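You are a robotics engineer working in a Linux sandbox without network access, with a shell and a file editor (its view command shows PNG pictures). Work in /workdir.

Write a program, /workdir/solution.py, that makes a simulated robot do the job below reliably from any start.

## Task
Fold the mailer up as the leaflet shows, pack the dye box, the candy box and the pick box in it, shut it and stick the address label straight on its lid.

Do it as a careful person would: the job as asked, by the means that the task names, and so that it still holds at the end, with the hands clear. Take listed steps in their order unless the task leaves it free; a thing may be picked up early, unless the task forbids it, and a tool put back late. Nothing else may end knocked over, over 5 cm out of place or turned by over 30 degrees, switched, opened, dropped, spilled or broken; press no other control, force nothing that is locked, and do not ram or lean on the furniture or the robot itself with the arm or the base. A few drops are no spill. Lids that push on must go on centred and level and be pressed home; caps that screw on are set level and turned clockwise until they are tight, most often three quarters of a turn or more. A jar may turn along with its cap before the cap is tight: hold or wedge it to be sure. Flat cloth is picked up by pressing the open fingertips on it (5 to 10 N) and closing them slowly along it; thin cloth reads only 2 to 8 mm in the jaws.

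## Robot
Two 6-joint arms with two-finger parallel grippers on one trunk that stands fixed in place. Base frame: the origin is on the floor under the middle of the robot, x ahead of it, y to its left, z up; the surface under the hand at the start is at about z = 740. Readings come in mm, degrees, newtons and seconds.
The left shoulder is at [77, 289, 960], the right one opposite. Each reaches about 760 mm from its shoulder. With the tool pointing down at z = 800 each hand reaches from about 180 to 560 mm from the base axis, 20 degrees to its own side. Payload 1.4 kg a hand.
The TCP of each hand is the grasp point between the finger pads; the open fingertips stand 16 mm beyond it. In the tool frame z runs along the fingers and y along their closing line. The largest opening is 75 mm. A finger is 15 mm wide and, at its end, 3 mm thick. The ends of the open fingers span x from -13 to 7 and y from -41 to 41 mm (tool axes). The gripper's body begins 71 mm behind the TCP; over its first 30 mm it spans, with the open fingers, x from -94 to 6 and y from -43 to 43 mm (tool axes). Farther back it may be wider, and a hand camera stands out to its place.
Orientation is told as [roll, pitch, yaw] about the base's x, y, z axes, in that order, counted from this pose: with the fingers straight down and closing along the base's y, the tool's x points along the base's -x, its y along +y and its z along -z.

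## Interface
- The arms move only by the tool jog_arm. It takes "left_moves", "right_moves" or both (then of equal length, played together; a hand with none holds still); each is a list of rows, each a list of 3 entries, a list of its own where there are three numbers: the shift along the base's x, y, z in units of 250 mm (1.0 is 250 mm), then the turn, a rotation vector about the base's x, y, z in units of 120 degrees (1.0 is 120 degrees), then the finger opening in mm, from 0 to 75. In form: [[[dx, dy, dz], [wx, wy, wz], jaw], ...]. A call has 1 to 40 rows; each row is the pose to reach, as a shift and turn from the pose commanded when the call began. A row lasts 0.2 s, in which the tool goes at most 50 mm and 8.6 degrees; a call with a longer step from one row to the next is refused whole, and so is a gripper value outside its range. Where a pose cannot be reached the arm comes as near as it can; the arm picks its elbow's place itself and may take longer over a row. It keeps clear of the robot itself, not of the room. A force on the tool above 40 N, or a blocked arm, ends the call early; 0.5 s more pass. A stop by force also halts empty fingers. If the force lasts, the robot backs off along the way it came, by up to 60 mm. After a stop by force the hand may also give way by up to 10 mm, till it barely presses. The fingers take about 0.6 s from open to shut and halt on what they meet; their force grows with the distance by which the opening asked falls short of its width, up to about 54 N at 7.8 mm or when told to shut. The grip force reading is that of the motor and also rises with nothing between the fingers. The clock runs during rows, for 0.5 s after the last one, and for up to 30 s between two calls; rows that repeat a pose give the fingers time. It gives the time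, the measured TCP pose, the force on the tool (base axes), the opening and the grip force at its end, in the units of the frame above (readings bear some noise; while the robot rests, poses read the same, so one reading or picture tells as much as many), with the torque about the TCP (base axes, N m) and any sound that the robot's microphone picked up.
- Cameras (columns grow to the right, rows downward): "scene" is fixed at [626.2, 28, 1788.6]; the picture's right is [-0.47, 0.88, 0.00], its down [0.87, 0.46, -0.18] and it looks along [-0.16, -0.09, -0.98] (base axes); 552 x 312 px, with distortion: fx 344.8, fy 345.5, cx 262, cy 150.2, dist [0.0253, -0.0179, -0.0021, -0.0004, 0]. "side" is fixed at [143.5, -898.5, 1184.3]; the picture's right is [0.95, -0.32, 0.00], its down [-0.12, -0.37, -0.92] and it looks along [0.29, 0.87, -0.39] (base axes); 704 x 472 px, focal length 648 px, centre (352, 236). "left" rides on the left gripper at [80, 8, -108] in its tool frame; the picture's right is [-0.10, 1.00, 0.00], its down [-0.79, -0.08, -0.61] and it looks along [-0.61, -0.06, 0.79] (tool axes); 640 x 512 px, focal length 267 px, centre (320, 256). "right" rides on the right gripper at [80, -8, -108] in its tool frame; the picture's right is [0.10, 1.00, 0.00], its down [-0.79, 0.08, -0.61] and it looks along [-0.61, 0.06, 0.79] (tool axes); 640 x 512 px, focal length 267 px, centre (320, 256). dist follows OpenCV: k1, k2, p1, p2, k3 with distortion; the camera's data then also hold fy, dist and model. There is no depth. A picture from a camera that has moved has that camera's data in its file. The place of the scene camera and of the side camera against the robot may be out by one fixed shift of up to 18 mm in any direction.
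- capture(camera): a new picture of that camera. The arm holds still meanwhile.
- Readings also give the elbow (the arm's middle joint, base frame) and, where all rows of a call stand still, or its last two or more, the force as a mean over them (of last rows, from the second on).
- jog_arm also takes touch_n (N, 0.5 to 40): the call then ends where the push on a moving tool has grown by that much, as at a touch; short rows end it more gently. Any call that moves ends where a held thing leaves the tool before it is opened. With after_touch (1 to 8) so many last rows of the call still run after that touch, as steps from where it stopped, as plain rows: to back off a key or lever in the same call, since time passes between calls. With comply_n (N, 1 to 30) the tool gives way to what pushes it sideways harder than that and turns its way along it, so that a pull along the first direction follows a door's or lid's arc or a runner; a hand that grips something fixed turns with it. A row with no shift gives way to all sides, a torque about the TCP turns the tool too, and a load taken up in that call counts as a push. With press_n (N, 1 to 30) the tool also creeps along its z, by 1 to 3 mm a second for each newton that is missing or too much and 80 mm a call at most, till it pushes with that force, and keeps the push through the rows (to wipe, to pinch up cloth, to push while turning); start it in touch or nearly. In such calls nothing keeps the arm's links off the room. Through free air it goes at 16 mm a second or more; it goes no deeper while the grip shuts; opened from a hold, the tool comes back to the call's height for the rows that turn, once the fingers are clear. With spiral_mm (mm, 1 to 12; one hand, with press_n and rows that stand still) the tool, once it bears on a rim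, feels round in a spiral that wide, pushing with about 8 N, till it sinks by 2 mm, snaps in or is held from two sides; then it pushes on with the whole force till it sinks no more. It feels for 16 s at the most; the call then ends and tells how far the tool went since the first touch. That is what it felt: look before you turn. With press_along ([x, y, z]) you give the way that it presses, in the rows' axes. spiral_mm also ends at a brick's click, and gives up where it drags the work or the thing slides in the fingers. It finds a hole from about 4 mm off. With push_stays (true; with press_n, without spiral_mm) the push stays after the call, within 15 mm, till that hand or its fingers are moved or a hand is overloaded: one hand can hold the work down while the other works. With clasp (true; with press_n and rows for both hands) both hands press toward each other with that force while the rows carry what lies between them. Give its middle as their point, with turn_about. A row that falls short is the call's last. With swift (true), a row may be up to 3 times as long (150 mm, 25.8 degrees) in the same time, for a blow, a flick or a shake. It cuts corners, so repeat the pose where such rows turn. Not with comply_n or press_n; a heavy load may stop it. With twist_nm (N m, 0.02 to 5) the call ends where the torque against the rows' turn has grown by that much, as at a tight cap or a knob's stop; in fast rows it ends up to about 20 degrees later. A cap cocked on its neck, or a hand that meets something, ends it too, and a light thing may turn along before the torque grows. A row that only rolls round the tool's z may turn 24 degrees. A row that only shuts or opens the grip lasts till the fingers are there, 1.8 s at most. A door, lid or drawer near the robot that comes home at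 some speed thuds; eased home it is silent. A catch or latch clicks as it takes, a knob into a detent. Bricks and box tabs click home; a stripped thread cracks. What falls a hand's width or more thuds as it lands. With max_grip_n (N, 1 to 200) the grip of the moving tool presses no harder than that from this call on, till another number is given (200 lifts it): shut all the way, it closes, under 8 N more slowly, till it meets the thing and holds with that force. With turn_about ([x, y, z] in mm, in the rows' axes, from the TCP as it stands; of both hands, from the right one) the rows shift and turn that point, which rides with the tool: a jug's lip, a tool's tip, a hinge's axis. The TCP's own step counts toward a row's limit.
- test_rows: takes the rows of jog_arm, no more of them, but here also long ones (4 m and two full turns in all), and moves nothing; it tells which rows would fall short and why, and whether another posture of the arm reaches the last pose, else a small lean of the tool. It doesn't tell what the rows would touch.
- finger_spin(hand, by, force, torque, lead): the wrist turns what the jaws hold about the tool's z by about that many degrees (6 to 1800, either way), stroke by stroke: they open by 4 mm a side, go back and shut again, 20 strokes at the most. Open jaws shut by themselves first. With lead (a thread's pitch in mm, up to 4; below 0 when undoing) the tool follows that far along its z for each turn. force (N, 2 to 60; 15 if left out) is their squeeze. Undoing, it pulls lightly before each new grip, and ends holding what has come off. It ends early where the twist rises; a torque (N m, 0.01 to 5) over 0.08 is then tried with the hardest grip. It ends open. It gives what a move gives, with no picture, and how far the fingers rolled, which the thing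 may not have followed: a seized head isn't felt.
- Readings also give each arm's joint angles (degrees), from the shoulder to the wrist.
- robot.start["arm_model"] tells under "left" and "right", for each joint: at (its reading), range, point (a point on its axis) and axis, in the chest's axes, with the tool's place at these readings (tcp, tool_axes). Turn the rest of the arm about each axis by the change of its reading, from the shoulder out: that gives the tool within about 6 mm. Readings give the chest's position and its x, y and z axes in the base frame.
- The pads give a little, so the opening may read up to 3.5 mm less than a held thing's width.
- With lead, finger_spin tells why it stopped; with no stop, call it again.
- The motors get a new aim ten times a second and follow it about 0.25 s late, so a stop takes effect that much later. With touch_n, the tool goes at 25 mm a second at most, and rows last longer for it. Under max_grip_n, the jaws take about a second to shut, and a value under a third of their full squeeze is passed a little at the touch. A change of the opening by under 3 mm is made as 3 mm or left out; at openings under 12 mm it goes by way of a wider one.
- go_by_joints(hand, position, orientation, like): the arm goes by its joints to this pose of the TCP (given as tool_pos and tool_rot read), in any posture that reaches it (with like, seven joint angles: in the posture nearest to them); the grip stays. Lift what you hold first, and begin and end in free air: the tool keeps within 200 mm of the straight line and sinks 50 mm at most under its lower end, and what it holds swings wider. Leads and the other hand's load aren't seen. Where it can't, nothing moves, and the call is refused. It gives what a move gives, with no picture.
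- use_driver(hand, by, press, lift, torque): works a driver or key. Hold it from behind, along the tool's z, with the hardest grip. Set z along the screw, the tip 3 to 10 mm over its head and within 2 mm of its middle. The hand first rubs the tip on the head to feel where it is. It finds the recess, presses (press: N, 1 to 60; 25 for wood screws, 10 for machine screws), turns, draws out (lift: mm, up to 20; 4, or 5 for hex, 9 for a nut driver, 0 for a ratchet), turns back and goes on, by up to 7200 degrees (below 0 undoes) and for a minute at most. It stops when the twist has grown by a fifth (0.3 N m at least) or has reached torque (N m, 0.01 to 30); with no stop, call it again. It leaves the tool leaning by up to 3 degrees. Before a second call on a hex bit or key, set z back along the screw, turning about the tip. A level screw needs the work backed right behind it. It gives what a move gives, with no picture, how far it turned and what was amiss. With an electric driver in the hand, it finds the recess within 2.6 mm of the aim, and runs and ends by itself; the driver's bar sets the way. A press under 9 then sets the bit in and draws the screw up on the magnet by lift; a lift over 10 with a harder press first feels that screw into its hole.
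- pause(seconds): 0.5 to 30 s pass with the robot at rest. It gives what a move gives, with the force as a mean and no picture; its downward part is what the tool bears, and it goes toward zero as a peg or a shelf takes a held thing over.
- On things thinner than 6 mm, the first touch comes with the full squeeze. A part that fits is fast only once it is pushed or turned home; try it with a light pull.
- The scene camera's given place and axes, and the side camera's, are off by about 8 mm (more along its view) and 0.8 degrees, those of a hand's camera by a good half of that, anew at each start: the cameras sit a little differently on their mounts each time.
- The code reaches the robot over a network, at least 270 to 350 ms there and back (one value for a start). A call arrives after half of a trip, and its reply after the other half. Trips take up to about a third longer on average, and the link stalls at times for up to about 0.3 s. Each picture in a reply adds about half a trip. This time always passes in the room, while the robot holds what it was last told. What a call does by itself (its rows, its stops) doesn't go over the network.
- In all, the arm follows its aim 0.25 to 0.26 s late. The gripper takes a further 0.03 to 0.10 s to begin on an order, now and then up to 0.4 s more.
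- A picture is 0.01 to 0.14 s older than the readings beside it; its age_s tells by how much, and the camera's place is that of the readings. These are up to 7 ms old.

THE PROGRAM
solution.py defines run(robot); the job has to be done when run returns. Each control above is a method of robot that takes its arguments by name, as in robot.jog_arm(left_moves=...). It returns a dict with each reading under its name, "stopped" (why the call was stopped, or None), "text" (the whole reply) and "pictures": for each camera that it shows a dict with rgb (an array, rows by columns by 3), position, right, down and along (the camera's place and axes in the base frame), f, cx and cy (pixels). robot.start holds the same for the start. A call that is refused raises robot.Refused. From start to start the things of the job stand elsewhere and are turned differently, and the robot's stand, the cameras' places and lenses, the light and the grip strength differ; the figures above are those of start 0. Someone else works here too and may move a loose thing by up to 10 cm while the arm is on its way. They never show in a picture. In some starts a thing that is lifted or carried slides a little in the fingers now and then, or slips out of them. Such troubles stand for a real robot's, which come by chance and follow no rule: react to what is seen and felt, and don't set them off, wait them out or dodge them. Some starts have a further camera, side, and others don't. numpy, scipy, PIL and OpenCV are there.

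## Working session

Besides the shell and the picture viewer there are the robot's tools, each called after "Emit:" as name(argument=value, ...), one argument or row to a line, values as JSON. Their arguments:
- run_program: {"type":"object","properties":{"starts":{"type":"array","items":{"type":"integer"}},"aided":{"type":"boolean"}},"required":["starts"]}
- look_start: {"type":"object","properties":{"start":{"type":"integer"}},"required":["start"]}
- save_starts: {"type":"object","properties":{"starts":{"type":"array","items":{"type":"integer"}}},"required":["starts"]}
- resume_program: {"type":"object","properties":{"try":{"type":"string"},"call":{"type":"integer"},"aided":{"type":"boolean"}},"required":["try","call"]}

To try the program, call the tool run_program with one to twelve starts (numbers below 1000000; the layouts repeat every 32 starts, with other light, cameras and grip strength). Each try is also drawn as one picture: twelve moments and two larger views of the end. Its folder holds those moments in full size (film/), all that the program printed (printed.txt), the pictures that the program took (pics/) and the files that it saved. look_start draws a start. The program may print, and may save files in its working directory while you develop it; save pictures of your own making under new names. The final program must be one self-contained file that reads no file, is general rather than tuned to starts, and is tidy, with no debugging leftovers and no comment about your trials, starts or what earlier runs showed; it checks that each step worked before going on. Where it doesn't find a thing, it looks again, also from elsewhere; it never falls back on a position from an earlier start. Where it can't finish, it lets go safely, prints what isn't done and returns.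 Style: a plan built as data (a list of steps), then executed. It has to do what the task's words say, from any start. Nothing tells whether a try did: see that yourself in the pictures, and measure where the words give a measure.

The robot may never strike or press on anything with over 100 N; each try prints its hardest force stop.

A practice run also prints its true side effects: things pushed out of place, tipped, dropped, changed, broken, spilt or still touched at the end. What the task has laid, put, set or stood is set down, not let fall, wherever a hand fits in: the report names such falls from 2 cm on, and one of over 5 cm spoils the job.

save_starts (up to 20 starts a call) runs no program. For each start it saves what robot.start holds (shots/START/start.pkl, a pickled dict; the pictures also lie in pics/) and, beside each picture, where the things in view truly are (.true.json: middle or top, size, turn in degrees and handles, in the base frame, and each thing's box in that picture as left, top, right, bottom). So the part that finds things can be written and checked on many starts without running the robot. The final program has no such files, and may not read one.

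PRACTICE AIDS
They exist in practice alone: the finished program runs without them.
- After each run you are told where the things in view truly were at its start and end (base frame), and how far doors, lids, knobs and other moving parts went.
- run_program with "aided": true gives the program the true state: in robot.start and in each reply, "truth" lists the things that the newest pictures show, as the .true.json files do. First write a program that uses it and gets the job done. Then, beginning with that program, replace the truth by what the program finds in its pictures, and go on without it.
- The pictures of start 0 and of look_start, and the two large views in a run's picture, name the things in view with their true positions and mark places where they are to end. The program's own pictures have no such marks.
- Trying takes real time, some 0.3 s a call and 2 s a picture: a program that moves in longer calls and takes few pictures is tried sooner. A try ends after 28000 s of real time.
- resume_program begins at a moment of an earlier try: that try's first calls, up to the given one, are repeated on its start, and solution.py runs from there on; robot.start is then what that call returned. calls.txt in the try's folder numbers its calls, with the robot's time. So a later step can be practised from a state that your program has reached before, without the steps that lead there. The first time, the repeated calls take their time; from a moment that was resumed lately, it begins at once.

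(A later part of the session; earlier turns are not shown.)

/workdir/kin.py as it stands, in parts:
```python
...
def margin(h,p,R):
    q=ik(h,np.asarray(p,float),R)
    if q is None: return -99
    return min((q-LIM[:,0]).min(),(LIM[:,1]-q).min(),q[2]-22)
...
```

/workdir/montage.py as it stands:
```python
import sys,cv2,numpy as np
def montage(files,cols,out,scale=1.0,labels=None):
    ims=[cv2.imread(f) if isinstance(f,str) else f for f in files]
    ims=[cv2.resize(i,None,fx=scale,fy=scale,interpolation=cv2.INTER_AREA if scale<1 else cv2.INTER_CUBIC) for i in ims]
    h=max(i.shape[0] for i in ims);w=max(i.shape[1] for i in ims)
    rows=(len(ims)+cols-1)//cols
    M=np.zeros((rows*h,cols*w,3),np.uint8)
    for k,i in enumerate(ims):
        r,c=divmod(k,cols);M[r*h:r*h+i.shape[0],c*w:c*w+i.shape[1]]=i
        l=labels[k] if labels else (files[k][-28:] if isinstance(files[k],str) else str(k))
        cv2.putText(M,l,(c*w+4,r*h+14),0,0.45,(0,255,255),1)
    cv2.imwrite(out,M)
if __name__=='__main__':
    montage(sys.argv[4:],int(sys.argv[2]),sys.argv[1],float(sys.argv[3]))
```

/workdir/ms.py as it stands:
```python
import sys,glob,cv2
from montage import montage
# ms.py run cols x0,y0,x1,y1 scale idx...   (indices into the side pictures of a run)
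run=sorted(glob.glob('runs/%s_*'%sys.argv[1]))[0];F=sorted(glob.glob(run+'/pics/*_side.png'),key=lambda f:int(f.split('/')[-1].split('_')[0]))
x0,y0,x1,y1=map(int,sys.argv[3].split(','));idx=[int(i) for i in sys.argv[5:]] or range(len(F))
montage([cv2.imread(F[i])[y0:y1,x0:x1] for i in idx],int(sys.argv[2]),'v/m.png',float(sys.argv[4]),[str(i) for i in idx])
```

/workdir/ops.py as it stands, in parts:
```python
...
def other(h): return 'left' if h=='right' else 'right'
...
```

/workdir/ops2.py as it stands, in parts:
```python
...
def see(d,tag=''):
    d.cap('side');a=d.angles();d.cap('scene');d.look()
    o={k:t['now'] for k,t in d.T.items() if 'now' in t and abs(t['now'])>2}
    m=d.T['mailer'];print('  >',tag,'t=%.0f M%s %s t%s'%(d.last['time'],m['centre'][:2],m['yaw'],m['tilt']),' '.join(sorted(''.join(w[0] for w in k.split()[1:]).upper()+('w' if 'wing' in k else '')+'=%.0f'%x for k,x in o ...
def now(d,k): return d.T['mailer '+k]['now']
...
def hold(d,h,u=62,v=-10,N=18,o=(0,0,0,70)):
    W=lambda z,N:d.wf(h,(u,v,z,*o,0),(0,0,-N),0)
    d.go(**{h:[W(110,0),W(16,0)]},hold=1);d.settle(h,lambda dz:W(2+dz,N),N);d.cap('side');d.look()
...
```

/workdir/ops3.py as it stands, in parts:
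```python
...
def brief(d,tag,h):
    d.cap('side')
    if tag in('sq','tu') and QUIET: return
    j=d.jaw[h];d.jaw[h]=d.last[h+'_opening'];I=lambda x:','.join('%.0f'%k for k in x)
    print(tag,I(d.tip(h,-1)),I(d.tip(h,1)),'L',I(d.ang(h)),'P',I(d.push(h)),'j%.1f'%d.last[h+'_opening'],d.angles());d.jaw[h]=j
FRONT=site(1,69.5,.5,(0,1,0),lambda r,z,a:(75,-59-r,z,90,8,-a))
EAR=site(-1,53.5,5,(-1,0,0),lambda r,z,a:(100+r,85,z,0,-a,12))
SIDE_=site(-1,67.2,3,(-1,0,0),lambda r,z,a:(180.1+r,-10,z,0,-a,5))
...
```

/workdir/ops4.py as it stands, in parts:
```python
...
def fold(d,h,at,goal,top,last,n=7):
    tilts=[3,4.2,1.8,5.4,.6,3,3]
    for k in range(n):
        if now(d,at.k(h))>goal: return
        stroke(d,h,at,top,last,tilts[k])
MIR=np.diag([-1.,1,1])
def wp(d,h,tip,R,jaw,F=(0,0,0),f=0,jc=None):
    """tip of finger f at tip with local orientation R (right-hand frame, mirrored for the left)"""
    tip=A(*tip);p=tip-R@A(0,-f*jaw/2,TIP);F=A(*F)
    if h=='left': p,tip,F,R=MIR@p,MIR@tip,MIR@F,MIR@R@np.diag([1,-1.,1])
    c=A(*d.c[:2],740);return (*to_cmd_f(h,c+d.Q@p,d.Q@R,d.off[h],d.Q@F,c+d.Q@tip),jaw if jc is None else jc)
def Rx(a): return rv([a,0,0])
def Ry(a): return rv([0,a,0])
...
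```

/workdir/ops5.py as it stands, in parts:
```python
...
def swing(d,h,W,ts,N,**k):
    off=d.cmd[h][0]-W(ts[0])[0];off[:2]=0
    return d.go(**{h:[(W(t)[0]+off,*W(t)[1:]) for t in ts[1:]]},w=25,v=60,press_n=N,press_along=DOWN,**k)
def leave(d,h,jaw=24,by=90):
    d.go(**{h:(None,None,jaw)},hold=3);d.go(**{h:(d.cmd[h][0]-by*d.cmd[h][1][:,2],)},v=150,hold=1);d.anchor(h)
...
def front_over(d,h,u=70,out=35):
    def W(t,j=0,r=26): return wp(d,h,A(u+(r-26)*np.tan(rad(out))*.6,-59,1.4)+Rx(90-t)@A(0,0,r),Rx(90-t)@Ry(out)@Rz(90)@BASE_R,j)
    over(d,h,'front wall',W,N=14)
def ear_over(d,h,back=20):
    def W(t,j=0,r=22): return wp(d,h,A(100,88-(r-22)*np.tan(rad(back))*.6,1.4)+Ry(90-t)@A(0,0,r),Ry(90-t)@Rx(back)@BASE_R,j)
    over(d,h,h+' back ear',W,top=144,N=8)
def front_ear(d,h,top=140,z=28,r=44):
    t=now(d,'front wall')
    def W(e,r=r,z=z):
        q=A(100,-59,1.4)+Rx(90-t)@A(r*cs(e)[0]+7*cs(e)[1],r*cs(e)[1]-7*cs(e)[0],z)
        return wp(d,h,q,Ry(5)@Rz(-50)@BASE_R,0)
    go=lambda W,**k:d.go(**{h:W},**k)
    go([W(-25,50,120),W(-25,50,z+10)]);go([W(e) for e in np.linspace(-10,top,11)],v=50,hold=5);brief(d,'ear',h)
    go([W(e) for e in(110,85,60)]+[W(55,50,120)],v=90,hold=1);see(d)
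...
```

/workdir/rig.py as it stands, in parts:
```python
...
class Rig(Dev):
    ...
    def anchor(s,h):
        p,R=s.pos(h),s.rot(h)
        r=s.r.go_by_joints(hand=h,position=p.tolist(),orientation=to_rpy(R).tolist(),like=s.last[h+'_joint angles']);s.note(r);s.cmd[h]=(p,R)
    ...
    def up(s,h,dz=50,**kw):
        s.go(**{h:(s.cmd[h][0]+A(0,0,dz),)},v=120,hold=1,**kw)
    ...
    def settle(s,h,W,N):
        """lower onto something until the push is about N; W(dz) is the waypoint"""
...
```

Emit:
resume_program(
  try="064_start28",
  call=105,
  aided=true,
)

```text
start 28: the program ran to its end; ended at 525 s after 191 calls; force stops 0; side effects: none; picture: runs/065_start28/film.png
truly, at the start (base frame, mm): mailer middle [398.0, -48.0, 741.0], turned -91.0 degrees; dye box middle [297.0, 176.0, 748.0], turned -103.0 degrees; mailer inside top [402.0, -48.0, 743.0], turned -91.0 degrees; candy box middle [419.0, 259.0, 748.0], turned -114.0 degrees; pick box middle [312.0, -389.0, 748.0], turned 175.0 degrees; address label middle [557.0, -285.0, 815.0], turned -121.0 degrees; mailer left front ear middle [308.0, 79.0, 741.0], turned to -0.0 degrees (shut 90.0, open 0.0); mailer right front ear middle [303.0, -173.0, 741.0], turned to -0.0 degrees (shut 90.0, open 0.0); mailer right outer wall middle [396.0, -187.0, 741.0], turned to -0.0 degrees (shut 90.0, open 0.0); mailer right wall top middle [395.0, -225.0, 741.0], turned to 0.0 degrees (shut 90.0, open 0.0); mailer left wall top middle [401.0, 128.0, 741.0], turned to 0.0 degrees (shut 90.0, open 0.0); mailer left outer wall middle [400.0, 90.0, 741.0], turned to -0.0 degrees (shut 90.0, open 0.0); mailer right inner wall middle [395.0, -263.0, 741.0], turned to 0.0 degrees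 (shut 90.0, open 0.0); mailer left inner wall middle [402.0, 166.0, 741.0], turned to 0.0 degrees (shut 90.0, open 0.0); mailer right back ear middle [489.0, -176.0, 741.0], turned to 0.0 degrees (shut 90.0, open 0.0); mailer front wall middle [304.0, -47.0, 741.0], turned to 0.0 degrees (shut 90.0, open 0.0)
truly, at the end (base frame, mm): mailer middle [436.0, -39.0, 746.0], turned -77.0 degrees; dye box middle [272.0, 266.0, 748.0], turned -102.0 degrees; mailer inside top [440.0, -38.0, 747.0], turned -77.0 degrees; candy box middle [516.0, 267.0, 748.0], turned 2.0 degrees; pick box middle [312.0, -389.0, 748.0], turned 175.0 degrees; address label middle [557.0, -285.0, 815.0], turned -121.0 degrees; mailer front wall middle [369.0, -55.0, 783.0], turned to 68.6 degrees (shut 90.0, open 0.0); mailer left front ear middle [340.0, 68.0, 782.0], turned to -0.9 degrees (shut 90.0, open 0.0); mailer left back ear middle [502.0, 88.0, 766.0], turned to 68.5 degrees (shut 90.0, open 0.0); mailer left outer wall middle [405.0, 96.0, 746.0], turned to 0.1 degrees (shut 90.0, open 0.0); mailer back wall middle [528.0, -18.0, 742.0], turned to 4.3 degrees (shut 90.0, open 0.0); mailer left wall top middle [396.0, 133.0, 746.0], turned to -0.8 degrees (shut 90.0, open 0.0); mailer right front ear middle [417.0, -153.0, 790.0], turned to 75.0 degrees (shut 90.0, open 0.0); mailer right back ear middle [550.0, -121.0, 768.0], turned to 78.8 degrees (shut 90.0, open 0.0); mailer left inner wall middle [389.0, 169.0, 755.0], turned to 16.5 degrees (shut 90.0, open 0.0); mailer right outer wall middle [468.0, -174.0, 746.0], turned to 0.0 degrees (shut 90.0, open 0.0)
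truly, parts that move: mailer left front ear turns from 90 (shut) to 0 (open) degrees: -0 at the start, -9.7 to -0 on the way, -0.9 at the end; mailer right front ear turns from 90 (shut) to 0 (open) degrees: -0 at the start, -8.3 to 138.3 on the way, 75 at the end; mailer right outer wall turns from 90 (shut) to 0 (open) degrees: -0 at the start, -0.1 to 6.3 on the way, 0 at the end; mailer right wall top turns from 90 (shut) to 0 (open) degrees: 0 at the start, -0.6 to 3.4 on the way, -0.1 at the end; mailer left wall top turns from 90 (shut) to 0 (open) degrees: 0 at the start, -0.9 to 5.1 on the way, -0.8 at the end; mailer left outer wall turns from 90 (shut) to 0 (open) degrees: -0 at the start, -0.1 to 0.8 on the way, 0.1 at the end; mailer right inner wall turns from 90 (shut) to 0 (open) degrees: 0 at the start, 0 to 44 on the way, 17.2 at the end; mailer left inner wall turns from 90 (shut) to 0 (open) degrees: 0 at the start, 0 to 42.2 on the way, 16.5 at the end
  >  t=220 M[399.0, -12.0] -81.0 t0 FW=82
  >  t=238 M[382.0, -9.0] -82.0 t0 FW=81
  >  t=262 M[382.0, -11.0] -82.0 t0 FW=81 RIW=18
  >  t=283 M[384.0, -12.0] -81.0 t0 FW=81 RIW=18
  >  t=303 M[387.0, -6.0] -84.0 t0 FW=81 RBE=21 RIW=18
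  >  t=323 M[389.0, -2.0] -85.0 t0 FW=81 RBE=34 RIW=18
pinch 97,80,1 100,80,1 L 1,10 P -0,3,-7 j2.3 M[388  -4 742] y-84.0 t0 RBE=89 RFE=-1 RIW=18 RLWw=1
twist 95,79,1 97,79,2 L -23,10 P -1,5,-11 j2.3 M[388  -4 742] y-84.0 t0 RBE=111 RFE=-1 RIW=18 RLWw=1
  >  t=347 M[390.0, -3.0] -84.0 t0 FW=81 RBE=60 RIW=18
top 88,86,18 90,86,20 L -56,41 P -4,4,-4 j2.0 M[392 -20 741] y-81.0 t0 BW=8 FW=81 RBE=144 RFE=-1 RIW=18 RLWw=1
  >  t=370 M[393.0, -13.0] -83.0 t0 FW=81 RBE=80 RIW=18
  >  t=392 M[394.0, -15.0] -83.0 t0 FW=81 LIW=17 RBE=80 RIW=18
  >  t=414 M[414.0, -31.0] -75.0 t0 FW=81 LBE=17 LIW=17 RBE=79 RIW=18
  >  t=435 M[429.0, -42.0] -72.0 t0 FW=81 LBE=25 LIW=17 RBE=79 RIW=18
  >  t=456 M[432.0, -48.0] -75.0 t0 FW=81 LBE=47 LIW=17 RBE=79 RIW=18
pinch 97,84,-0 99,84,-0 L 1,11 P -1,2,-7 j2.3 M[432 -48 741] y-76.0 t0 FW=81 LBE=90 LFE=-1 LIW=16 LWT=-1 RBE=79
twist 95,82,2 97,82,2 L -19,15 P -1,3,-12 j2.0 M[433 -49 741] y-76.0 t0 BW=5 FW=81 LBE=107 LFE=-1 LIW=16 LWT=-1 RBE=79
  >  t=479 M[433.0, -47.0] -78.0 t0 FW=81 LBE=59 LIW=16 RBE=79 RIW=18
top 84,78,32 86,77,33 L -40,44 P -5,14,-9 j2.3 M[437 -50 744] y-77.0 t2 BW=19 FW=64 LBE=122 LFE=-1 LIW=16 LWT=-1 RBE=79
  >  t=501 M[437.0, -40.0] -77.0 t4 BW=4 FW=65 LBE=69 LIW=16 RBE=79 RIW=18
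ear 74,-40,39 74,-40,39 L 4,0 P -0,-1,3 j0.0 M[436 -40 741] y-77.0 t0 BW=4 FW=69 LBE=69 LFE=-1 LWT=-1 RBE=79 RFE=138
  >  t=519 M[436.0, -40.0] -77.0 t0 BW=4 FW=69 LBE=68 LIW=16 RBE=79 RFE=75 RIW=17
  >  t=524 M[436.0, -39.0] -77.0 t4 BW=4 FW=69 LBE=68 LIW=16 RBE=79 RFE=75 RIW=17
```

```bash
cd /workdir; cat >> ops5.py <<'EOF'
def away(d,h): d.go(**{h:[(d.cmd[h][0]*A(1,1,0)+A(0,0,max(d.cmd[h][0][2],900)),),d.wv(h,330,-340*SGN[h],170,0,0)]})
def carry(d,h,x,y,yaw=-90,u=30):
    t0=now(d,'front wall');t1=max(t0,70)
    def W(t,j=0,r=30,dz=0): return wp(d,h,A(u,-59,1.4+dz)+Rx(90-t)@A(0,0,r),Rx(90-t)@Ry(10)@Rz(90)@BASE_R,j)
    go=lambda W,**k:d.go(**{h:W},**k)
    go([W(90,30,140),W(t0,30,90)]);go(W(t0,30),v=80,hold=1);go(W(t0),hold=4,max_grip_n=200);go(W(t0,dz=3))
    d.c,d.Q=A(x,y,741),Rz(yaw);go([W(t0,dz=3),W(t0)],v=80,w=20,hold=1);leave(d,h);see(d,'carried')
EOF
cat > solution.py <<'EOF'
import sys; sys.path.insert(0,'/workdir')
from ops5 import *
import ops3; ops3.QUIET=True
def run(robot):
    d=Rig(robot);see(d);d.anchor('right');d.anchor('left')
    away(d,'left');fold(d,'right',FRONT,48,40,25);carry(d,'right',370,-45)
    for h in HANDS[::-1]:
        away(d,other(h))
        fold(d,h,SIDE_,10,45,0)
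        fold(d,h,EAR,45,45,25)
        ear_over(d,h,22)
    away(d,'left');front_over(d,'right',30,38);away(d,'right')
    hold(d,'left',25,10,o=(0,15,0,70));front_ear(d,'right');away(d,'right');d.up('left',110);see(d)
EOF
```

```text
(no output)
```

Emit:
resume_program(
  try="036_start28",
  call=28,
  aided=true,
)

```text
start 28: the program crashed; ended at 288 s after 151 calls; force stops 0; side effects: none; picture: runs/066_start28/film.png
truly, at the start (base frame, mm): mailer middle [398.0, -48.0, 741.0], turned -91.0 degrees; dye box middle [297.0, 176.0, 748.0], turned -103.0 degrees; mailer inside top [402.0, -48.0, 743.0], turned -91.0 degrees; candy box middle [419.0, 259.0, 748.0], turned -114.0 degrees; pick box middle [312.0, -389.0, 748.0], turned 175.0 degrees; address label middle [557.0, -285.0, 815.0], turned -121.0 degrees; mailer left front ear middle [308.0, 79.0, 741.0], turned to -0.0 degrees (shut 90.0, open 0.0); mailer right front ear middle [303.0, -173.0, 741.0], turned to -0.0 degrees (shut 90.0, open 0.0); mailer right outer wall middle [396.0, -187.0, 741.0], turned to -0.0 degrees (shut 90.0, open 0.0); mailer right wall top middle [395.0, -225.0, 741.0], turned to 0.0 degrees (shut 90.0, open 0.0); mailer left wall top middle [401.0, 128.0, 741.0], turned to 0.0 degrees (shut 90.0, open 0.0); mailer left outer wall middle [400.0, 90.0, 741.0], turned to -0.0 degrees (shut 90.0, open 0.0); mailer right inner wall middle [395.0, -263.0, 741.0], turned to 0.0 degrees (shut 90.0, open 0.0); mailer left inner wall middle [402.0, 166.0, 741.0], turned to 0.0 degrees (shut 90.0, open 0.0); mailer right back ear middle [489.0, -176.0, 741.0], turned to 0.0 degrees (shut 90.0, open 0.0); mailer front wall middle [304.0, -47.0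, 741.0], turned to 0.0 degrees (shut 90.0, open 0.0)
truly, at the end (base frame, mm): mailer middle [380.0, -41.0, 742.0], turned -88.0 degrees; dye box middle [284.0, 262.0, 748.0], turned -90.0 degrees; mailer inside top [384.0, -40.0, 743.0], turned -88.0 degrees; candy box middle [512.0, 267.0, 748.0], turned -1.0 degrees; pick box middle [312.0, -389.0, 748.0], turned 175.0 degrees; address label middle [557.0, -285.0, 815.0], turned -121.0 degrees; fresh egg middle [318.0, 356.0, 772.0], turned -90.0 degrees; fresh egg middle [390.0, 356.0, 772.0], turned -90.0 degrees; fresh egg middle [318.0, 418.0, 772.0], turned -90.0 degrees; fresh egg middle [390.0, 418.0, 772.0], turned -90.0 degrees; pulp tray middle [354.0, 418.0, 749.0], turned -90.0 degrees; mailer right inner wall middle [387.0, -254.0, 751.0], turned to 17.1 degrees (shut 90.0, open 0.0); fresh egg middle [318.0, 480.0, 772.0], turned -90.0 degrees; fresh egg middle [390.0, 480.0, 772.0], turned -90.0 degrees; mailer right wall top middle [386.0, -217.0, 742.0], turned to -0.7 degrees (shut 90.0, open 0.0); mailer right front ear middle [307.0, -170.0, 770.0], turned to 0.0 degrees (shut 90.0, open 0.0)
truly, parts that move: mailer left front ear turns from 90 (shut) to 0 (open) degrees: -0 at the start, -0 to -0 on the way, -0 at the end; mailer right front ear turns from 90 (shut) to 0 (open) degrees: -0 at the start, -0 to 0.1 on the way, 0 at the end; mailer right outer wall turns from 90 (shut) to 0 (open) degrees: -0 at the start, -0.1 to 1.3 on the way, 0 at the end; mailer right wall top turns from 90 (shut) to 0 (open) degrees: 0 at the start, -0.7 to 4.2 on the way, -0.7 at the end; mailer left wall top turns from 90 (shut) to 0 (open) degrees: 0 at the start, 0 to 0 on the way, 0 at the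 end; mailer left outer wall turns from 90 (shut) to 0 (open) degrees: -0 at the start, -0 to -0 on the way, 0 at the end; mailer right inner wall turns from 90 (shut) to 0 (open) degrees: 0 at the start, -0.1 to 42.7 on the way, 17.1 at the end; mailer left inner wall turns from 90 (shut) to 0 (open) degrees: 0 at the start, 0 to 0 on the way, 0 at the end
  >  t=55 M[392.0, -4.0] -92.0 t0 
  >  t=80 M[395.0, -4.0] -91.0 t0 FW=16
  >  t=97 M[396.0, -5.0] -91.0 t0 FW=27
  >  t=117 M[400.0, -5.0] -90.0 t0 FW=36
pinch 78,-56,4 78,-54,4 L 7,2 P -1,-1,-5 j2.0 M[405  -5 742] y-91.0 t0 FW=87
twist 82,-50,2 82,-48,1 L 6,-22 P -2,-1,-10 j2.3 M[410  -4 742] y-89.0 t0 FW=109
  >  t=139 M[417.0, -2.0] -88.0 t0 FW=59
  > carried t=153 M[374.0, -36.0] -88.0 t0 FW=58
  >  t=176 M[372.0, -36.0] -88.0 t0 FW=58 RIW=17
  >  t=197 M[373.0, -34.0] -88.0 t0 FW=58 RIW=17
  >  t=218 M[377.0, -29.0] -90.0 t0 FW=58 RBE=20 RIW=17
  >  t=239 M[376.0, -27.0] -90.0 t0 FW=58 RBE=34 RIW=17
pinch 97,80,1 99,80,1 L 1,10 P -1,3,-8 j2.0 M[376 -28 742] y-89.0 t0 RBE=89 RIW=17 RLWw=1 RWT=-1
twist 94,79,1 96,79,2 L -23,10 P -0,5,-12 j2.3 M[376 -27 742] y-89.0 t0 RBE=111 RIW=17 RLWw=1 RWT=-1
  >  t=262 M[380.0, -25.0] -88.0 t0 FW=58 RBE=60 RIW=17
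top 85,89,14 86,89,16 L -56,38 P -4,5,-5 j2.0 M[384 -36 742] y-86.0 t0 BW=2 RBE=146 RIW=17 RLWw=1 RWT=-1
  >  t=285 M[380.0, -41.0] -88.0 t0 FW=58 RBE=80 RIW=17
Traceback (most recent call last):
  File "solution.py", line 9, in run
    fold(d,h,SIDE_,10,45,0)
    ~~~~^^^^^^^^^^^^^^^^^^^
  File "/workdir/ops4.py", line 27, in fold
    if now(d,at.k(h))>goal: return
       ~~~^^^^^^^^^^^
  File "/workdir/ops2.py", line 7, in now
    def now(d,k): return d.T['mailer '+k]['now']
                         ~~~^^^^^^^^^^^^^
KeyError: 'mailer left inner wall'
```

```bash
cd /workdir; sed -i "s/^def now(d,k): .*/def now(d,k): return d.T.get('mailer '+k,{'now':0})['now']/" ops2.py; tail -2 runs/066_start28/calls.txt
cat > solution.py <<'EOF'
import sys; sys.path.insert(0,'/workdir')
from ops5 import *
import ops3; ops3.QUIET=True
def run(robot):
    d=Rig(robot);see(d);d.anchor('right');d.anchor('left')
    for h in HANDS[:1]:
        fold(d,h,SIDE_,10,45,0)
        fold(d,h,EAR,45,45,25)
        ear_over(d,h,22)
    away(d,'left');see(d);front_over(d,'right',30,38);away(d,'right')
    hold(d,'left',25,10,o=(0,15,0,70));front_ear(d,'right');away(d,'right');d.up('left',110);see(d)
EOF
```

```text
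178 285.7 s capture
179 288.1 s jog_arm
```

Emit:
resume_program(
  try="066_start28",
  call=179,
  aided=true,
)

```text
start 28: the program ran to its end; ended at 524 s after 143 calls; force stops 1, the hardest at 48 N; side effects: none; picture: runs/067_start28/film.png
truly, at the start (base frame, mm): mailer middle [398.0, -48.0, 741.0], turned -91.0 degrees; dye box middle [297.0, 176.0, 748.0], turned -103.0 degrees; mailer inside top [402.0, -48.0, 743.0], turned -91.0 degrees; candy box middle [419.0, 259.0, 748.0], turned -114.0 degrees; pick box middle [312.0, -389.0, 748.0], turned 175.0 degrees; address label middle [557.0, -285.0, 815.0], turned -121.0 degrees; mailer left front ear middle [308.0, 79.0, 741.0], turned to -0.0 degrees (shut 90.0, open 0.0); mailer right front ear middle [303.0, -173.0, 741.0], turned to -0.0 degrees (shut 90.0, open 0.0); mailer right outer wall middle [396.0, -187.0, 741.0], turned to -0.0 degrees (shut 90.0, open 0.0); mailer right wall top middle [395.0, -225.0, 741.0], turned to 0.0 degrees (shut 90.0, open 0.0); mailer left wall top middle [401.0, 128.0, 741.0], turned to 0.0 degrees (shut 90.0, open 0.0); mailer left outer wall middle [400.0, 90.0, 741.0], turned to -0.0 degrees (shut 90.0, open 0.0); mailer right inner wall middle [395.0, -263.0, 741.0], turned to 0.0 degrees (shut 90.0, open 0.0); mailer left inner wall middle [402.0, 166.0, 741.0], turned to 0.0 degrees (shut 90.0, open 0.0); mailer right back ear middle [489.0, -176.0, 741.0], turned to 0.0 degrees (shut 90.0, open 0.0); mailer front wall middle [304.0, -47.0, 741.0], turned to 0.0 degrees (shut 90.0, open 0.0)
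truly, at the end (base frame, mm): mailer middle [462.0, -60.0, 746.0], turned -88.0 degrees; dye box middle [284.0, 262.0, 748.0], turned -90.0 degrees; mailer inside top [466.0, -60.0, 747.0], turned -88.0 degrees; candy box middle [512.0, 267.0, 748.0], turned -1.0 degrees; pick box middle [312.0, -389.0, 748.0], turned 175.0 degrees; address label middle [557.0, -285.0, 815.0], turned -121.0 degrees; mailer front wall middle [388.0, -63.0, 781.0], turned to 60.9 degrees (shut 90.0, open 0.0); mailer left back ear middle [548.0, 53.0, 768.0], turned to 68.5 degrees (shut 90.0, open 0.0); mailer left front ear middle [383.0, 63.0, 780.0], turned to -1.2 degrees (shut 90.0, open 0.0); mailer back wall middle [556.0, -56.0, 744.0], turned to 7.7 degrees (shut 90.0, open 0.0); mailer left outer wall middle [456.0, 79.0, 746.0], turned to 0.1 degrees (shut 90.0, open 0.0); mailer left wall top middle [455.0, 117.0, 746.0], turned to -0.7 degrees (shut 90.0, open 0.0); mailer right front ear middle [416.0, -170.0, 791.0], turned to 71.4 degrees (shut 90.0, open 0.0); mailer right back ear middle [557.0, -161.0, 770.0], turned to 79.1 degrees (shut 90.0, open 0.0); mailer left inner wall middle [454.0, 153.0, 755.0], turned to 16.6 degrees (shut 90.0, open 0.0); mailer lid middle [648.0, -52.0, 750.0], turned to 0.3 degrees (shut 90.0, open 0.0)
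truly, parts that move: mailer left front ear turns from 90 (shut) to 0 (open) degrees: -0 at the start, -1.3 to -0 on the way, -1.2 at the end; mailer right front ear turns from 90 (shut) to 0 (open) degrees: -0 at the start, -1.3 to 131.8 on the way, 71.4 at the end; mailer right outer wall turns from 90 (shut) to 0 (open) degrees: -0 at the start, -0.1 to 1.3 on the way, 0 at the end; mailer right wall top turns from 90 (shut) to 0 (open) degrees: 0 at the start, -0.7 to 4.2 on the way, 0.7 at the end; mailer left wall top turns from 90 (shut) to 0 (open) degrees: 0 at the start, -0.8 to 4.8 on the way, -0.7 at the end; mailer left outer wall turns from 90 (shut) to 0 (open) degrees: -0 at the start, -0.1 to 1.1 on the way, 0.1 at the end; mailer right inner wall turns from 90 (shut) to 0 (open) degrees: 0 at the start, -0.1 to 42.7 on the way, 18.5 at the end; mailer left inner wall turns from 90 (shut) to 0 (open) degrees: 0 at the start, 0 to 42.3 on the way, 16.6 at the end
  >  t=288 M[380.0, -41.0] -88.0 t0 RIW=17
  >  t=310 M[379.0, -41.0] -88.0 t0 FW=58 LIW=17 RIW=17
  >  t=332 M[385.0, -45.0] -89.0 t0 FW=58 LIW=17 RIW=17
  >  t=351 M[388.0, -46.0] -90.0 t0 FW=57 LIW=17 RIW=17
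  >  t=372 M[410.0, -62.0] -80.0 t0 FW=57 LBE=15 LIW=17 RIW=17
  >  t=393 M[418.0, -72.0] -75.0 t0 FW=57 LBE=24 LIW=17 RIW=17
   ! stopped in row 14 (left hand): the held thing left the tool; the commanded pose is now the []
  >  t=413 M[419.0, -77.0] -77.0 t0 FW=57 LBE=28 LIW=17 RIW=17
pinch 108,76,2 110,76,2 L -3,10 P -7,6,-15 j2.0 M[417 -70 742] y-75.0 t0 FW=57 LBE=93 LIW=17 LWT=-1
twist 101,77,4 102,77,4 L -19,16 P -4,6,-16 j2.0 M[420 -73 742] y-77.0 t0 BW=6 FW=57 LBE=108 LIW=17 LWT=-1 RBE=79
  >  t=442 M[426.0, -76.0] -80.0 t0 FW=57 LBE=60 LIW=17 RBE=79 RIW=17
top 87,82,27 89,82,28 L -41,50 P -5,11,-9 j2.3 M[433 -75 742] y-81.0 t0 BW=25 FW=48 LBE=121 LIW=17 LWT=-1 RBE=79
  >  t=464 M[430.0, -70.0] -80.0 t7 BW=7 FW=47 LBE=69 LIW=17 RBE=79 RIW=17
  >  t=468 M[430.0, -70.0] -80.0 t7 BW=7 FW=47 LBE=69 LIW=17 RBE=79 RIW=18
   ! stopped in row 8 (right hand): the force on the tool passed its limit at 48 N (the reading []
top 27,-58,4 27,-58,4 L 42,23 P 0,0,0 j0.0 M[443 -64 746] y-82.0 t4 BW=6 FW=81 RBE=79 RWT=1
  >  t=492 M[463.0, -61.0] -88.0 t5 BW=6 FW=69 LBE=69 LIW=17 RBE=79 RIW=18
ear 74,-37,39 74,-37,39 L 5,0 P -1,-0,-0 j0.0 M[462 -61 741] y-88.0 t0 BW=8 FW=61 LBE=68 LFE=-1 LWT=-1 RBE=79 RFE=132 RWT=1
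  >  t=518 M[462.0, -61.0] -88.0 t0 BW=8 FW=61 LBE=68 LIW=17 RBE=79 RFE=71 RIW=18
  >  t=523 M[462.0, -60.0] -88.0 t4 BW=8 FW=61 LBE=68 LIW=17 RBE=79 RFE=71 RIW=18
```

```bash
cd /workdir; cat > v/scan2.py <<'EOF'
import sys; sys.path.insert(0,'/workdir')
from ops5 import *
def rng(h,side,xc,yc,byaw,back,r=5,v=88):
    Q=Rz(byaw);c=A(xc,yc,741.4);ok=[]
    for t in range(-5,70,1):
        R=Ry(-t)@Rx(back)@BASE_R;tip=A(100,v,0)+Ry(-t)@A(0,0,r);p=tip-16*R[:,2]
        if side=='left': p,R=MIR@p,MIR@R@np.diag([1,-1.,1])
        if margin(h,c+Q@p,Q@R)<1.5: return t-1
    return 70
for xc in(330,360,390):
  for yc in(-80,-40,0,40):
    print(xc,yc,' | '.join('%d: '%byaw+'/'.join('%d'%rng('left','left',xc,yc,byaw,b) for b in(12,20,28,35)) for byaw in(-80,-90,-100,-110)),' || R:','/'.join('%d'%rng('right','left',xc,yc,-90,b) for b in(12,20,28,35)))
EOF
python v/scan2.py
```

```text
330 -80 -80: 28/34/39/44 | -90: 27/35/43/49 | -100: 25/36/46/56 | -110: 23/38/52/67  || R: 70/70/70/70
330 -40 -80: 35/41/46/51 | -90: 36/44/51/58 | -100: 37/48/58/68 | -110: 38/52/67/70  || R: 70/70/70/70
330 0 -80: 42/48/54/59 | -90: 44/52/60/66 | -100: 48/58/68/70 | -110: 52/66/70/70  || R: -6/70/70/70
330 40 -80: 49/55/61/66 | -90: 52/60/67/70 | -100: 57/66/70/70 | -110: 64/70/70/70  || R: -6/-6/-6/70
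360 -80 -80: 24/30/36/41 | -90: 21/30/38/46 | -100: 17/30/41/52 | -110: 12/30/47/64  || R: 70/70/70/70
360 -40 -80: 31/37/44/50 | -90: 30/40/49/57 | -100: 29/42/54/66 | -110: 28/46/63/70  || R: -6/70/70/70
360 0 -80: 38/45/52/58 | -90: 40/49/58/66 | -100: 41/54/66/70 | -110: 45/61/70/70  || R: -6/-6/70/70
360 40 -80: 45/52/59/65 | -90: 48/57/66/70 | -100: 53/65/70/70 | -110: 60/70/70/70  || R: -6/-6/-6/70
390 -80 -80: 17/24/31/37 | -90: 13/23/33/41 | -100: 7/22/35/47 | -110: -5/20/40/59  || R: -6/70/70/70
390 -40 -80: 25/33/40/47 | -90: 23/33/43/52 | -100: 20/34/48/62 | -110: 14/37/58/70  || R: -6/70/70/70
390 0 -80: 33/41/48/56 | -90: 32/43/54/64 | -100: 32/47/62/70 | -110: 33/55/70/70  || R: -6/-6/-6/70
390 40 -80: 40/48/56/64 | -90: 42/53/64/70 | -100: 45/60/70/70 | -110: 51/70/70/70  || R: -6/-6/-6/-6
```

```bash
cd /workdir; cat > ops6.py <<'EOF'
from ops5 import *
class Site:
    """a free panel that lies flat: hinge point, outward direction, length, the hand's pose over it"""
    def __init__(s,key,at,n,L,R,f,gap,g,N):
        s.key,s.at,s.n,s.L,s.R,s.f,s.gap,s.g,s.N=key,A(*at,0),A(*n,0),L,R,f,gap,g,N;s.ax=np.cross(s.n,A(0,0,1))
    def turn(s,a): return rv(s.ax*a)
def S_front(h,u=50,out=10): return Site('front wall',(u,-59),(0,-1),69.5,Ry(out)@Rz(90)@BASE_R,1,3,11,22)
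def S_ear(h,back=25): return Site(h+' back ear',(100,92),(1,0),53.5,Rx(back)@BASE_R,-1,9,5.5,18)
def S_side(h,back=10): return Site(h+' inner wall',(180.1,0),(1,0),67.2,Rx(back)@BASE_R,-1,4.5,7,18)
def lowest(R): return 6*abs(R[2,0])
def stroke(d,h,S,top,last,b=3):
    a0=now(d,S.key);N=S.N;span=S.L*cs(a0)[0];r0=-min(9,S.gap+(S.L-span)*.6);J=min(75,span-r0+7)
    def W(a,j,N=0,jc=None,z=2.8,r=r0):
        R=S.turn(a)@S.R;return wp(d,h,S.at+S.n*r+A(0,0,z+lowest(R)),R,j,-S.n*N*.2*(a>0)-A(0,0,N),S.f,jc)
    go=lambda W,**k:d.go(**{h:W},**k);jaw=lambda:d.last[h+'_opening'];flat=a0<6
    if not flat: b=1.5
    def Wl(j,N,jc=None,z=2.8):
        if not flat: return W(-b,j,N,jc,z)
        R=S.turn(-b)@S.R;return wp(d,h,S.at+S.n*r0+A(0,0,z+lowest(R))-R@A(0,-S.f*j/2,0),R,j,(0,0,-N),0,jc)
    go([W(-b,J,z=80),W(-b,J,z=16)],hold=1)
    z=1.8+d.settle(h,lambda dz:Wl(J,N,z=1.8+dz),N)
    jc=S.L-15 if flat else 0
    j=span-r0;go(Wl(j,N,jc,z),hold=8,max_grip_n=S.g*(1.6 if a0>30 else 1));j=jaw();log='b%.1f z%.1f j%.0f'%(b,z,j)
    if j>span-8:
        go([W(a,j,N,jc,z) for a in np.linspace(-b,top,9)],w=20,hold=1);j=jaw();log+=' j%.0f'%j
        if flat or j>S.L*.6:
            go(W(top,min(75,j+12),N*.3,None,z),hold=2,max_grip_n=200);go(W(top*.6,75,0,z=35));go(W(0,75,0,z=90));see(d,log);return False
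    elif flat: go((None,None,J),hold=2,max_grip_n=200);d.up(h,70);see(d,log);return False
    go(W(0,3,8,0,z+1,-1.4),hold=4,max_grip_n=200)
    go([W(a,3,N*.6,0,z+1+a/30,-1.4) for a in np.linspace(0,last,9)],w=20,hold=3)
    go([W(a,3,2,0,z+2,-1.4) for a in np.linspace(last,-10,5)],w=40)
    go(W(-10,24,0,24,z+5,-10),hold=3);go(W(-5,24,0,24,z+90,5));see(d,log+' pinch');return True
def fold(d,h,S,goal,top=44,last=25,n=8):
    tilts=[3,4.2,1.8,5.4,.6,3,3,3]
    for k in range(n):
        if now(d,S.key)>goal: return
        stroke(d,h,S,top,last,tilts[k])
def over(d,h,S,r,top=0,N=12,to=None):
    """pinch the standing panel, bend it over, carry the blank"""
    t0=now(d,S.key);go=lambda W,**k:d.go(**{h:W},**k)
    def W(t,j=0,out=0,dz=0):
        R=S.turn(t-90)@S.R;return wp(d,h,S.at+A(0,0,1.4+dz)+S.turn(t)@S.n*r-out*R[:,2],R,j)
    go([W(max(t0,80),30,110),W(t0,30,65)]);go(W(t0,30),v=80,hold=1);go(W(t0),hold=4,max_grip_n=200)
    if top:
        swing(d,h,W,np.linspace(t0,top,9),N,hold=6);brief(d,'top',h);t0=.64*(top-20)
        swing(d,h,W,np.linspace(top,t0,6),N*.6)
    if to:
        d.go(**{h:(d.cmd[h][0]+A(0,0,12),)},v=50,hold=1);d.anchor(h);d.c,d.Q=A(*to[:2],741),Rz(to[2]);go([W(t0,dz=5),W(t0,dz=1)],v=80,w=20,hold=1)
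    leave(d,h);see(d)
EOF
cat > solution.py <<'EOF'
import sys; sys.path.insert(0,'/workdir')
from ops6 import *
def run(robot):
    d=Rig(robot);see(d);d.anchor('right');d.anchor('left')
    for h in HANDS[::-1]:
        away(d,other(h))
        if h=='left':fold(d,h,S_side(h),10)
        fold(d,h,S_ear(h),45);over(d,h,S_ear(h,32),22,144,8,to=(360,-20,-90))
        if h=='right':fold(d,h,S_side(h),10)
    away(d,'left');h='right';fold(d,h,S_front(h),48,40);over(d,h,S_front(h,30,38),26,147,14,to=(350,-20,-90));away(d,h)
    hold(d,'left',25,10,o=(0,15,0,70));front_ear(d,'right');away(d,'right');d.up('left',110);see(d)
EOF
```

```text
(no output)
```

Emit:
resume_program(
  try="036_start28",
  call=28,
  aided=true,
)

```text
start 28: the program ran to its end; ended at 487 s after 239 calls; force stops 1, the hardest at 55 N; side effects: none; picture: runs/068_start28/film.png
truly, at the start (base frame, mm): mailer middle [398.0, -48.0, 741.0], turned -91.0 degrees; dye box middle [297.0, 176.0, 748.0], turned -103.0 degrees; mailer inside top [402.0, -48.0, 743.0], turned -91.0 degrees; candy box middle [419.0, 259.0, 748.0], turned -114.0 degrees; pick box middle [312.0, -389.0, 748.0], turned 175.0 degrees; address label middle [557.0, -285.0, 815.0], turned -121.0 degrees; mailer left front ear middle [308.0, 79.0, 741.0], turned to -0.0 degrees (shut 90.0, open 0.0); mailer right front ear middle [303.0, -173.0, 741.0], turned to -0.0 degrees (shut 90.0, open 0.0); mailer right outer wall middle [396.0, -187.0, 741.0], turned to -0.0 degrees (shut 90.0, open 0.0); mailer right wall top middle [395.0, -225.0, 741.0], turned to 0.0 degrees (shut 90.0, open 0.0); mailer left wall top middle [401.0, 128.0, 741.0], turned to 0.0 degrees (shut 90.0, open 0.0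); mailer left outer wall middle [400.0, 90.0, 741.0], turned to -0.0 degrees (shut 90.0, open 0.0); mailer right inner wall middle [395.0, -263.0, 741.0], turned to 0.0 degrees (shut 90.0, open 0.0); mailer left inner wall middle [402.0, 166.0, 741.0], turned to 0.0 degrees (shut 90.0, open 0.0); mailer right back ear middle [489.0, -176.0, 741.0], turned to 0.0 degrees (shut 90.0, open 0.0); mailer front wall middle [304.0, -47.0, 741.0], turned to 0.0 degrees (shut 90.0, open 0.0)
truly, at the end (base frame, mm): mailer middle [482.0, 17.0, 742.0], turned -89.0 degrees; dye box middle [272.0, 265.0, 748.0], turned -103.0 degrees; mailer inside top [486.0, 17.0, 743.0], turned -89.0 degrees; candy box middle [512.0, 267.0, 748.0], turned -1.0 degrees; pick box middle [312.0, -389.0, 748.0], turned 175.0 degrees; address label middle [557.0, -285.0, 815.0], turned -121.0 degrees; mailer front wall middle [398.0, 16.0, 766.0], turned to 44.8 degrees (shut 90.0, open 0.0); mailer left back ear middle [573.0, 124.0, 767.0], turned to 78.6 degrees (shut 90.0, open 0.0); mailer back wall middle [576.0, 18.0, 742.0], turned to -0.0 degrees (shut 90.0, open 0.0); mailer left outer wall middle [480.0, 156.0, 742.0], turned to 1.1 degrees (shut 90.0, open 0.0); mailer left front ear middle [397.0, 143.0, 765.0], turned to 0.2 degrees (shut 90.0, open 0.0); mailer left wall top middle [479.0, 194.0, 743.0], turned to 0.2 degrees (shut 90.0, open 0.0); mailer right front ear middle [418.0, -92.0, 783.0], turned to 72.1 degrees (shut 90.0, open 0.0); mailer right back ear middle [576.0, -86.0, 768.0], turned to 79.6 degrees (shut 90.0, open 0.0); mailer left inner wall middle [479.0, 230.0, 754.0], turned to 16.9 degrees (shut 90.0, open 0.0); mailer right outer wall middle [483.0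, -121.0, 742.0], turned to 0.3 degrees (shut 90.0, open 0.0)
truly, parts that move: mailer left front ear turns from 90 (shut) to 0 (open) degrees: -0 at the start, -0 to 0.3 on the way, 0.2 at the end; mailer right front ear turns from 90 (shut) to 0 (open) degrees: -0 at the start, -3.5 to 133.1 on the way, 72.1 at the end; mailer right outer wall turns from 90 (shut) to 0 (open) degrees: -0 at the start, -0.1 to 0.8 on the way, 0.3 at the end; mailer right wall top turns from 90 (shut) to 0 (open) degrees: 0 at the start, -0.3 to 4.2 on the way, 0.2 at the end; mailer left wall top turns from 90 (shut) to 0 (open) degrees: 0 at the start, -0.8 to 2 on the way, 0.2 at the end; mailer left outer wall turns from 90 (shut) to 0 (open) degrees: -0 at the start, -0.1 to 1.1 on the way, 1.1 at the end; mailer right inner wall turns from 90 (shut) to 0 (open) degrees: 0 at the start, 0 to 42 on the way, 16.7 at the end; mailer left inner wall turns from 90 (shut) to 0 (open) degrees: 0 at the start, 0 to 43.8 on the way, 16.9 at the end
  >  t=55 M[392.0, -4.0] -92.0 t0 
  > b3.0 z2.6 j68 j39 t=78 M[392.0, -7.0] -92.0 t0 
  > b4.2 z4.8 j62 j37 t=95 M[394.0, -8.0] -92.0 t0 
  > b1.8 z2.6 j59 j49 t=114 M[391.0, -9.0] -90.0 t0 RBE=19
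  > b1.5 z2.5 j54 j44 t=133 M[389.0, -8.0] -89.0 t0 RBE=33
  > b1.5 z3.8 j26 pinch t=153 M[400.0, -8.0] -87.0 t0 RBE=59
top 84,96,14 85,96,15 L -57,50 P -2,-2,-2 j2.0 M[408 -18 742] y-85.0 t0 BW=1 RBE=147
  >  t=181 M[361.0, -24.0] -89.0 t0 RBE=79
  > b3.0 z0.6 j67 j58 t=200 M[359.0, -21.0] -88.0 t0 RBE=81 RIW=17
  > b3.0 z1.8 j68 j59 t=220 M[355.0, -24.0] -89.0 t0 LIW=17 RBE=81 RIW=17
  > b3.0 z3.8 j64 j38 t=238 M[357.0, -23.0] -89.0 t0 LIW=17 RBE=80 RIW=17
  > b4.2 z4.8 j65 j39 t=254 M[358.0, -22.0] -90.0 t0 LIW=17 RBE=80 RIW=17
  > b1.8 z3.5 j58 j51 t=271 M[357.0, -24.0] -92.0 t0 LBE=17 LIW=17 RBE=80 RIW=17
  > b1.5 z3.8 j52 j49 t=289 M[354.0, -22.0] -95.0 t0 LBE=29 LIW=17 RBE=80 RIW=17
  > b1.5 z3.8 j51 j20 pinch t=313 M[358.0, -16.0] -97.0 t0 LBE=63 LIW=17 RBE=80 RIW=17
top 86,96,13 87,96,14 L -57,50 P -2,-6,0 j2.0 M[367  -6 742] y-99.0 t0 BW=1 LBE=147 LIW=17 LLWw=1 LWT=-1 RBE=80
  >  t=341 M[360.0, -19.0] -92.0 t0 LBE=79 LIW=17 RBE=80 RIW=17
  > b3.0 z3.8 j66 j66 t=362 M[365.0, -21.0] -93.0 t0 FW=16 LBE=79 LIW=17 RBE=80 RIW=17
  > b1.5 z4.8 j65 j64 t=378 M[371.0, -24.0] -95.0 t0 FW=19 LBE=79 LIW=17 RBE=80 RIW=17
  > b1.5 z2.8 j65 j64 t=396 M[374.0, -25.0] -96.0 t0 FW=26 LBE=79 LIW=17 RBE=80 RIW=17
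  > b1.5 z3.9 j62 j55 t=412 M[382.0, -28.0] -97.0 t0 FW=34 LBE=79 LIW=17 RBE=80 RIW=17
  > b1.5 z4.0 j43 pinch t=432 M[399.0, -23.0] -96.0 t0 FW=57 LBE=79 LIW=17 RBE=80 RIW=17
   ! stopped in row 8 (right hand): the force on the tool passed its limit at 55 N (the reading []
top 25,-56,6 25,-56,6 L 40,16 P 0,0,0 j0.0 M[464  20 742] y-91.0 t0 FW=46 RIW=17
  >  t=457 M[482.0, 17.0] -89.0 t0 FW=40 LBE=79 LIW=17 RBE=80 RIW=17
ear 73,-58,47 73,-58,47 L 5,0 P -2,-0,-4 j0.0 M[482  17 741] y-89.0 t0 FW=45 LBE=79 LOW=1 RFE=133 RIW=17
  >  t=481 M[482.0, 17.0] -89.0 t0 FW=45 LBE=79 LIW=17 RBE=80 RFE=72 RIW=17
  >  t=486 M[482.0, 17.0] -89.0 t0 FW=45 LBE=79 LIW=17 RBE=80 RFE=72 RIW=17
```

```bash
cd /workdir; cat > v/t1.py <<'EOF'
import sys; sys.path.insert(0,'/workdir')
from ops6 import *
S=S_front('right',30,38);Q=Rz(-96);c=A(399,-23,740)
for t,out in((80,110),(57,65),(57,0),(70,0),(90,0),(120,0),(147,0)):
    R=S.turn(t-90)@S.R;tip=S.at+A(0,0,1.4)+S.turn(t)@S.n*26-out*R[:,2];p=c+Q@(tip-16*R[:,2]);print(t,out,p,ik('right',p,Q@R),margin('right',p,Q@R))
EOF
python v/t1.py; grep -n "" runs/068_start28/calls.txt | sed -n 228,250p | cut -c1-120
```

```text
80 110 [ 307.4 -121.5  864.8] [ 28.1  -5.8 142.9  12.4  64.4 -52.2] 32.11065443920944
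57 65 [283.3 -91.1 816.7] [ 49.1   2.3 164.8 -35.8  90.  -46.6] 10.182525591049256
57 0 [315.2 -54.3 773.8] [ 49.1  24.7 154.8 -48.1  90.  -46.6] 20.214040638215664
70 0 [323.  -55.1 777.7] [ 42.2  20.2 146.9 -27.9  77.9 -44.3] 28.140479816613777
90 0 [336.2 -56.5 780. ] [ 33.2  24.5 130.1  -0.9  61.5 -44. ] 44.9169366093229
120 0 [355.4 -58.5 774.8] [ 24.3  45.8  96.8  39.8  43.1 -50.2] 41.083235154243766
147 0 [368.4 -59.8 762.4] [ 20.1  77.8  51.4  87.7  32.4 -63.4] 0.3036506162146253
228:228 413.2 s capture
229:229 415.0 s jog_arm
230:230 417.0 s jog_arm
231:231 418.3 s jog_arm
232:232 421.0 s jog_arm
233:233 422.9 s jog_arm
234:234 426.1 s jog_arm
235:235 428.7 s jog_arm
236:236 430.4 s jog_arm
237:237 431.8 s jog_arm
238:238 432.1 s capture
239:239 432.6 s capture
240:240 435.1 s jog_arm
241:241 437.1 s jog_arm
242:242 439.1 s jog_arm
243:243 441.6 s jog_arm
244:244 442.0 s capture
245:245 447.8 s jog_arm
246:246 449.2 s jog_arm
247:247 450.2 s go_by_joints
248:248 452.1 s jog_arm
249:249 453.9 s jog_arm
250:250 455.5 s jog_arm
```

```bash
cd /workdir; cat > solution.py <<'EOF'
import sys; sys.path.insert(0,'/workdir')
from ops6 import *
def run(robot):
    d=Rig(robot);see(d);d.anchor('right');d.anchor('left');h='right';S=S_front(h,30,38);r=26
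    t0=now(d,S.key);go=lambda W,**k:d.go(**{h:W},**k)
    def W(t,j=0,out=0,dz=0):
        R=S.turn(t-90)@S.R;return wp(d,h,S.at+A(0,0,1.4+dz)+S.turn(t)@S.n*r-out*R[:,2],R,j)
    go(W(80,30,110));brief(d,'a',h);go(W(t0,30,65));brief(d,'b',h);go(W(t0,30,40),v=80);brief(d,'c',h);go(W(t0,30,20),v=80);brief(d,'d',h);go(W(t0,30,0),v=80);brief(d,'e',h)
EOF
```

```text
(no output)
```

Emit:
resume_program(
  try="068_start28",
  call=239,
  aided=true,
)

```text
start 28: the program ran to its end; ended at 445 s after 14 calls; force stops 0; side effects: none; picture: runs/069_start28/film.png
truly, at the start (base frame, mm): mailer middle [398.0, -48.0, 741.0], turned -91.0 degrees; dye box middle [297.0, 176.0, 748.0], turned -103.0 degrees; mailer inside top [402.0, -48.0, 743.0], turned -91.0 degrees; candy box middle [419.0, 259.0, 748.0], turned -114.0 degrees; pick box middle [312.0, -389.0, 748.0], turned 175.0 degrees; address label middle [557.0, -285.0, 815.0], turned -121.0 degrees; mailer left front ear middle [308.0, 79.0, 741.0], turned to -0.0 degrees (shut 90.0, open 0.0); mailer right front ear middle [303.0, -173.0, 741.0], turned to -0.0 degrees (shut 90.0, open 0.0); mailer right outer wall middle [396.0, -187.0, 741.0], turned to -0.0 degrees (shut 90.0, open 0.0); mailer right wall top middle [395.0, -225.0, 741.0], turned to 0.0 degrees (shut 90.0, open 0.0); mailer left wall top middle [401.0, 128.0, 741.0], turned to 0.0 degrees (shut 90.0, open 0.0); mailer left outer wall middle [400.0, 90.0, 741.0], turned to -0.0 degrees (shut 90.0, open 0.0); mailer right inner wall middle [395.0, -263.0, 741.0], turned to 0.0 degrees (shut 90.0, open 0.0); mailer left inner wall middle [402.0, 166.0, 741.0], turned to 0.0 degrees (shut 90.0, open 0.0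); mailer right back ear middle [489.0, -176.0, 741.0], turned to 0.0 degrees (shut 90.0, open 0.0); mailer front wall middle [304.0, -47.0, 741.0], turned to 0.0 degrees (shut 90.0, open 0.0)
truly, at the end (base frame, mm): mailer middle [405.0, -21.0, 742.0], turned -96.0 degrees; dye box middle [272.0, 265.0, 748.0], turned -103.0 degrees; mailer inside top [409.0, -22.0, 743.0], turned -96.0 degrees; candy box middle [512.0, 267.0, 748.0], turned -1.0 degrees; pick box middle [312.0, -389.0, 748.0], turned 175.0 degrees; address label middle [557.0, -285.0, 815.0], turned -121.0 degrees; mailer front wall middle [327.0, -14.0, 771.0], turned to 56.7 degrees (shut 90.0, open 0.0); mailer right front ear middle [315.0, -139.0, 770.0], turned to 0.2 degrees (shut 90.0, open 0.0); mailer right outer wall middle [391.0, -159.0, 742.0], turned to 0.0 degrees (shut 90.0, open 0.0); mailer right wall top middle [387.0, -197.0, 742.0], turned to 0.2 degrees (shut 90.0, open 0.0); fresh egg middle [318.0, 356.0, 772.0], turned -90.0 degrees; fresh egg middle [390.0, 356.0, 772.0], turned -90.0 degrees; mailer left front ear middle [341.0, 112.0, 770.0], turned to 0.2 degrees (shut 90.0, open 0.0); fresh egg middle [318.0, 418.0, 772.0], turned -90.0 degrees; fresh egg middle [390.0, 418.0, 772.0], turned -90.0 degrees; mailer right inner wall middle [384.0, -233.0, 752.0], turned to 16.7 degrees (shut 90.0, open 0.0)
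truly, parts that move: mailer left front ear turns from 90 (shut) to 0 (open) degrees: -0 at the start, -0 to 0.3 on the way, 0.2 at the end; mailer right front ear turns from 90 (shut) to 0 (open) degrees: -0 at the start, -0 to 0.2 on the way, 0.2 at the end; mailer right outer wall turns from 90 (shut) to 0 (open) degrees: -0 at the start, -0.1 to 0.8 on the way, 0 at the end; mailer right wall top turns from 90 (shut) to 0 (open) degrees: 0 at the start, -0.3 to 4.2 on the way, 0.2 at the end; mailer left wall top turns from 90 (shut) to 0 (open) degrees: 0 at the start, -0.8 to 2 on the way, -0.7 at the end; mailer left outer wall turns from 90 (shut) to 0 (open) degrees: -0 at the start, -0.1 to 0.1 on the way, 0.1 at the end; mailer right inner wall turns from 90 (shut) to 0 (open) degrees: 0 at the start, 0 to 42 on the way, 16.7 at the end; mailer left inner wall turns from 90 (shut) to 0 (open) degrees: 0 at the start, 0 to 43.8 on the way, 17 at the end
  >  t=433 M[399.0, -23.0] -96.0 t0 FW=57 RIW=17
a 106,-96,106 106,-66,110 L 36,10 P -7,3,-3 j30.2 M[399 -23 742] y-96.0 t0 FW=57 RIW=17
b 72,-119,56 71,-93,72 L 42,30 P -10,12,-11 j30.2 M[405 -21 742] y-96.0 t0 FW=57 RIW=17
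c 58,-106,39 57,-81,55 L 42,31 P -8,8,-8 j30.2 M[405 -21 742] y-96.0 t0 FW=57 RIW=17
d 45,-98,27 44,-72,43 L 42,31 P -9,10,-11 j30.2 M[405 -21 742] y-96.0 t0 FW=57 RIW=17
e 32,-88,13 32,-63,29 L 42,31 P -4,4,-3 j30.2 M[405 -21 742] y-96.0 t0 FW=57 RIW=17
```

```bash
cd /workdir; python ms.py 069 3 100,60,520,420 1 1 2 3 4 5
```

```text
(no output)
```

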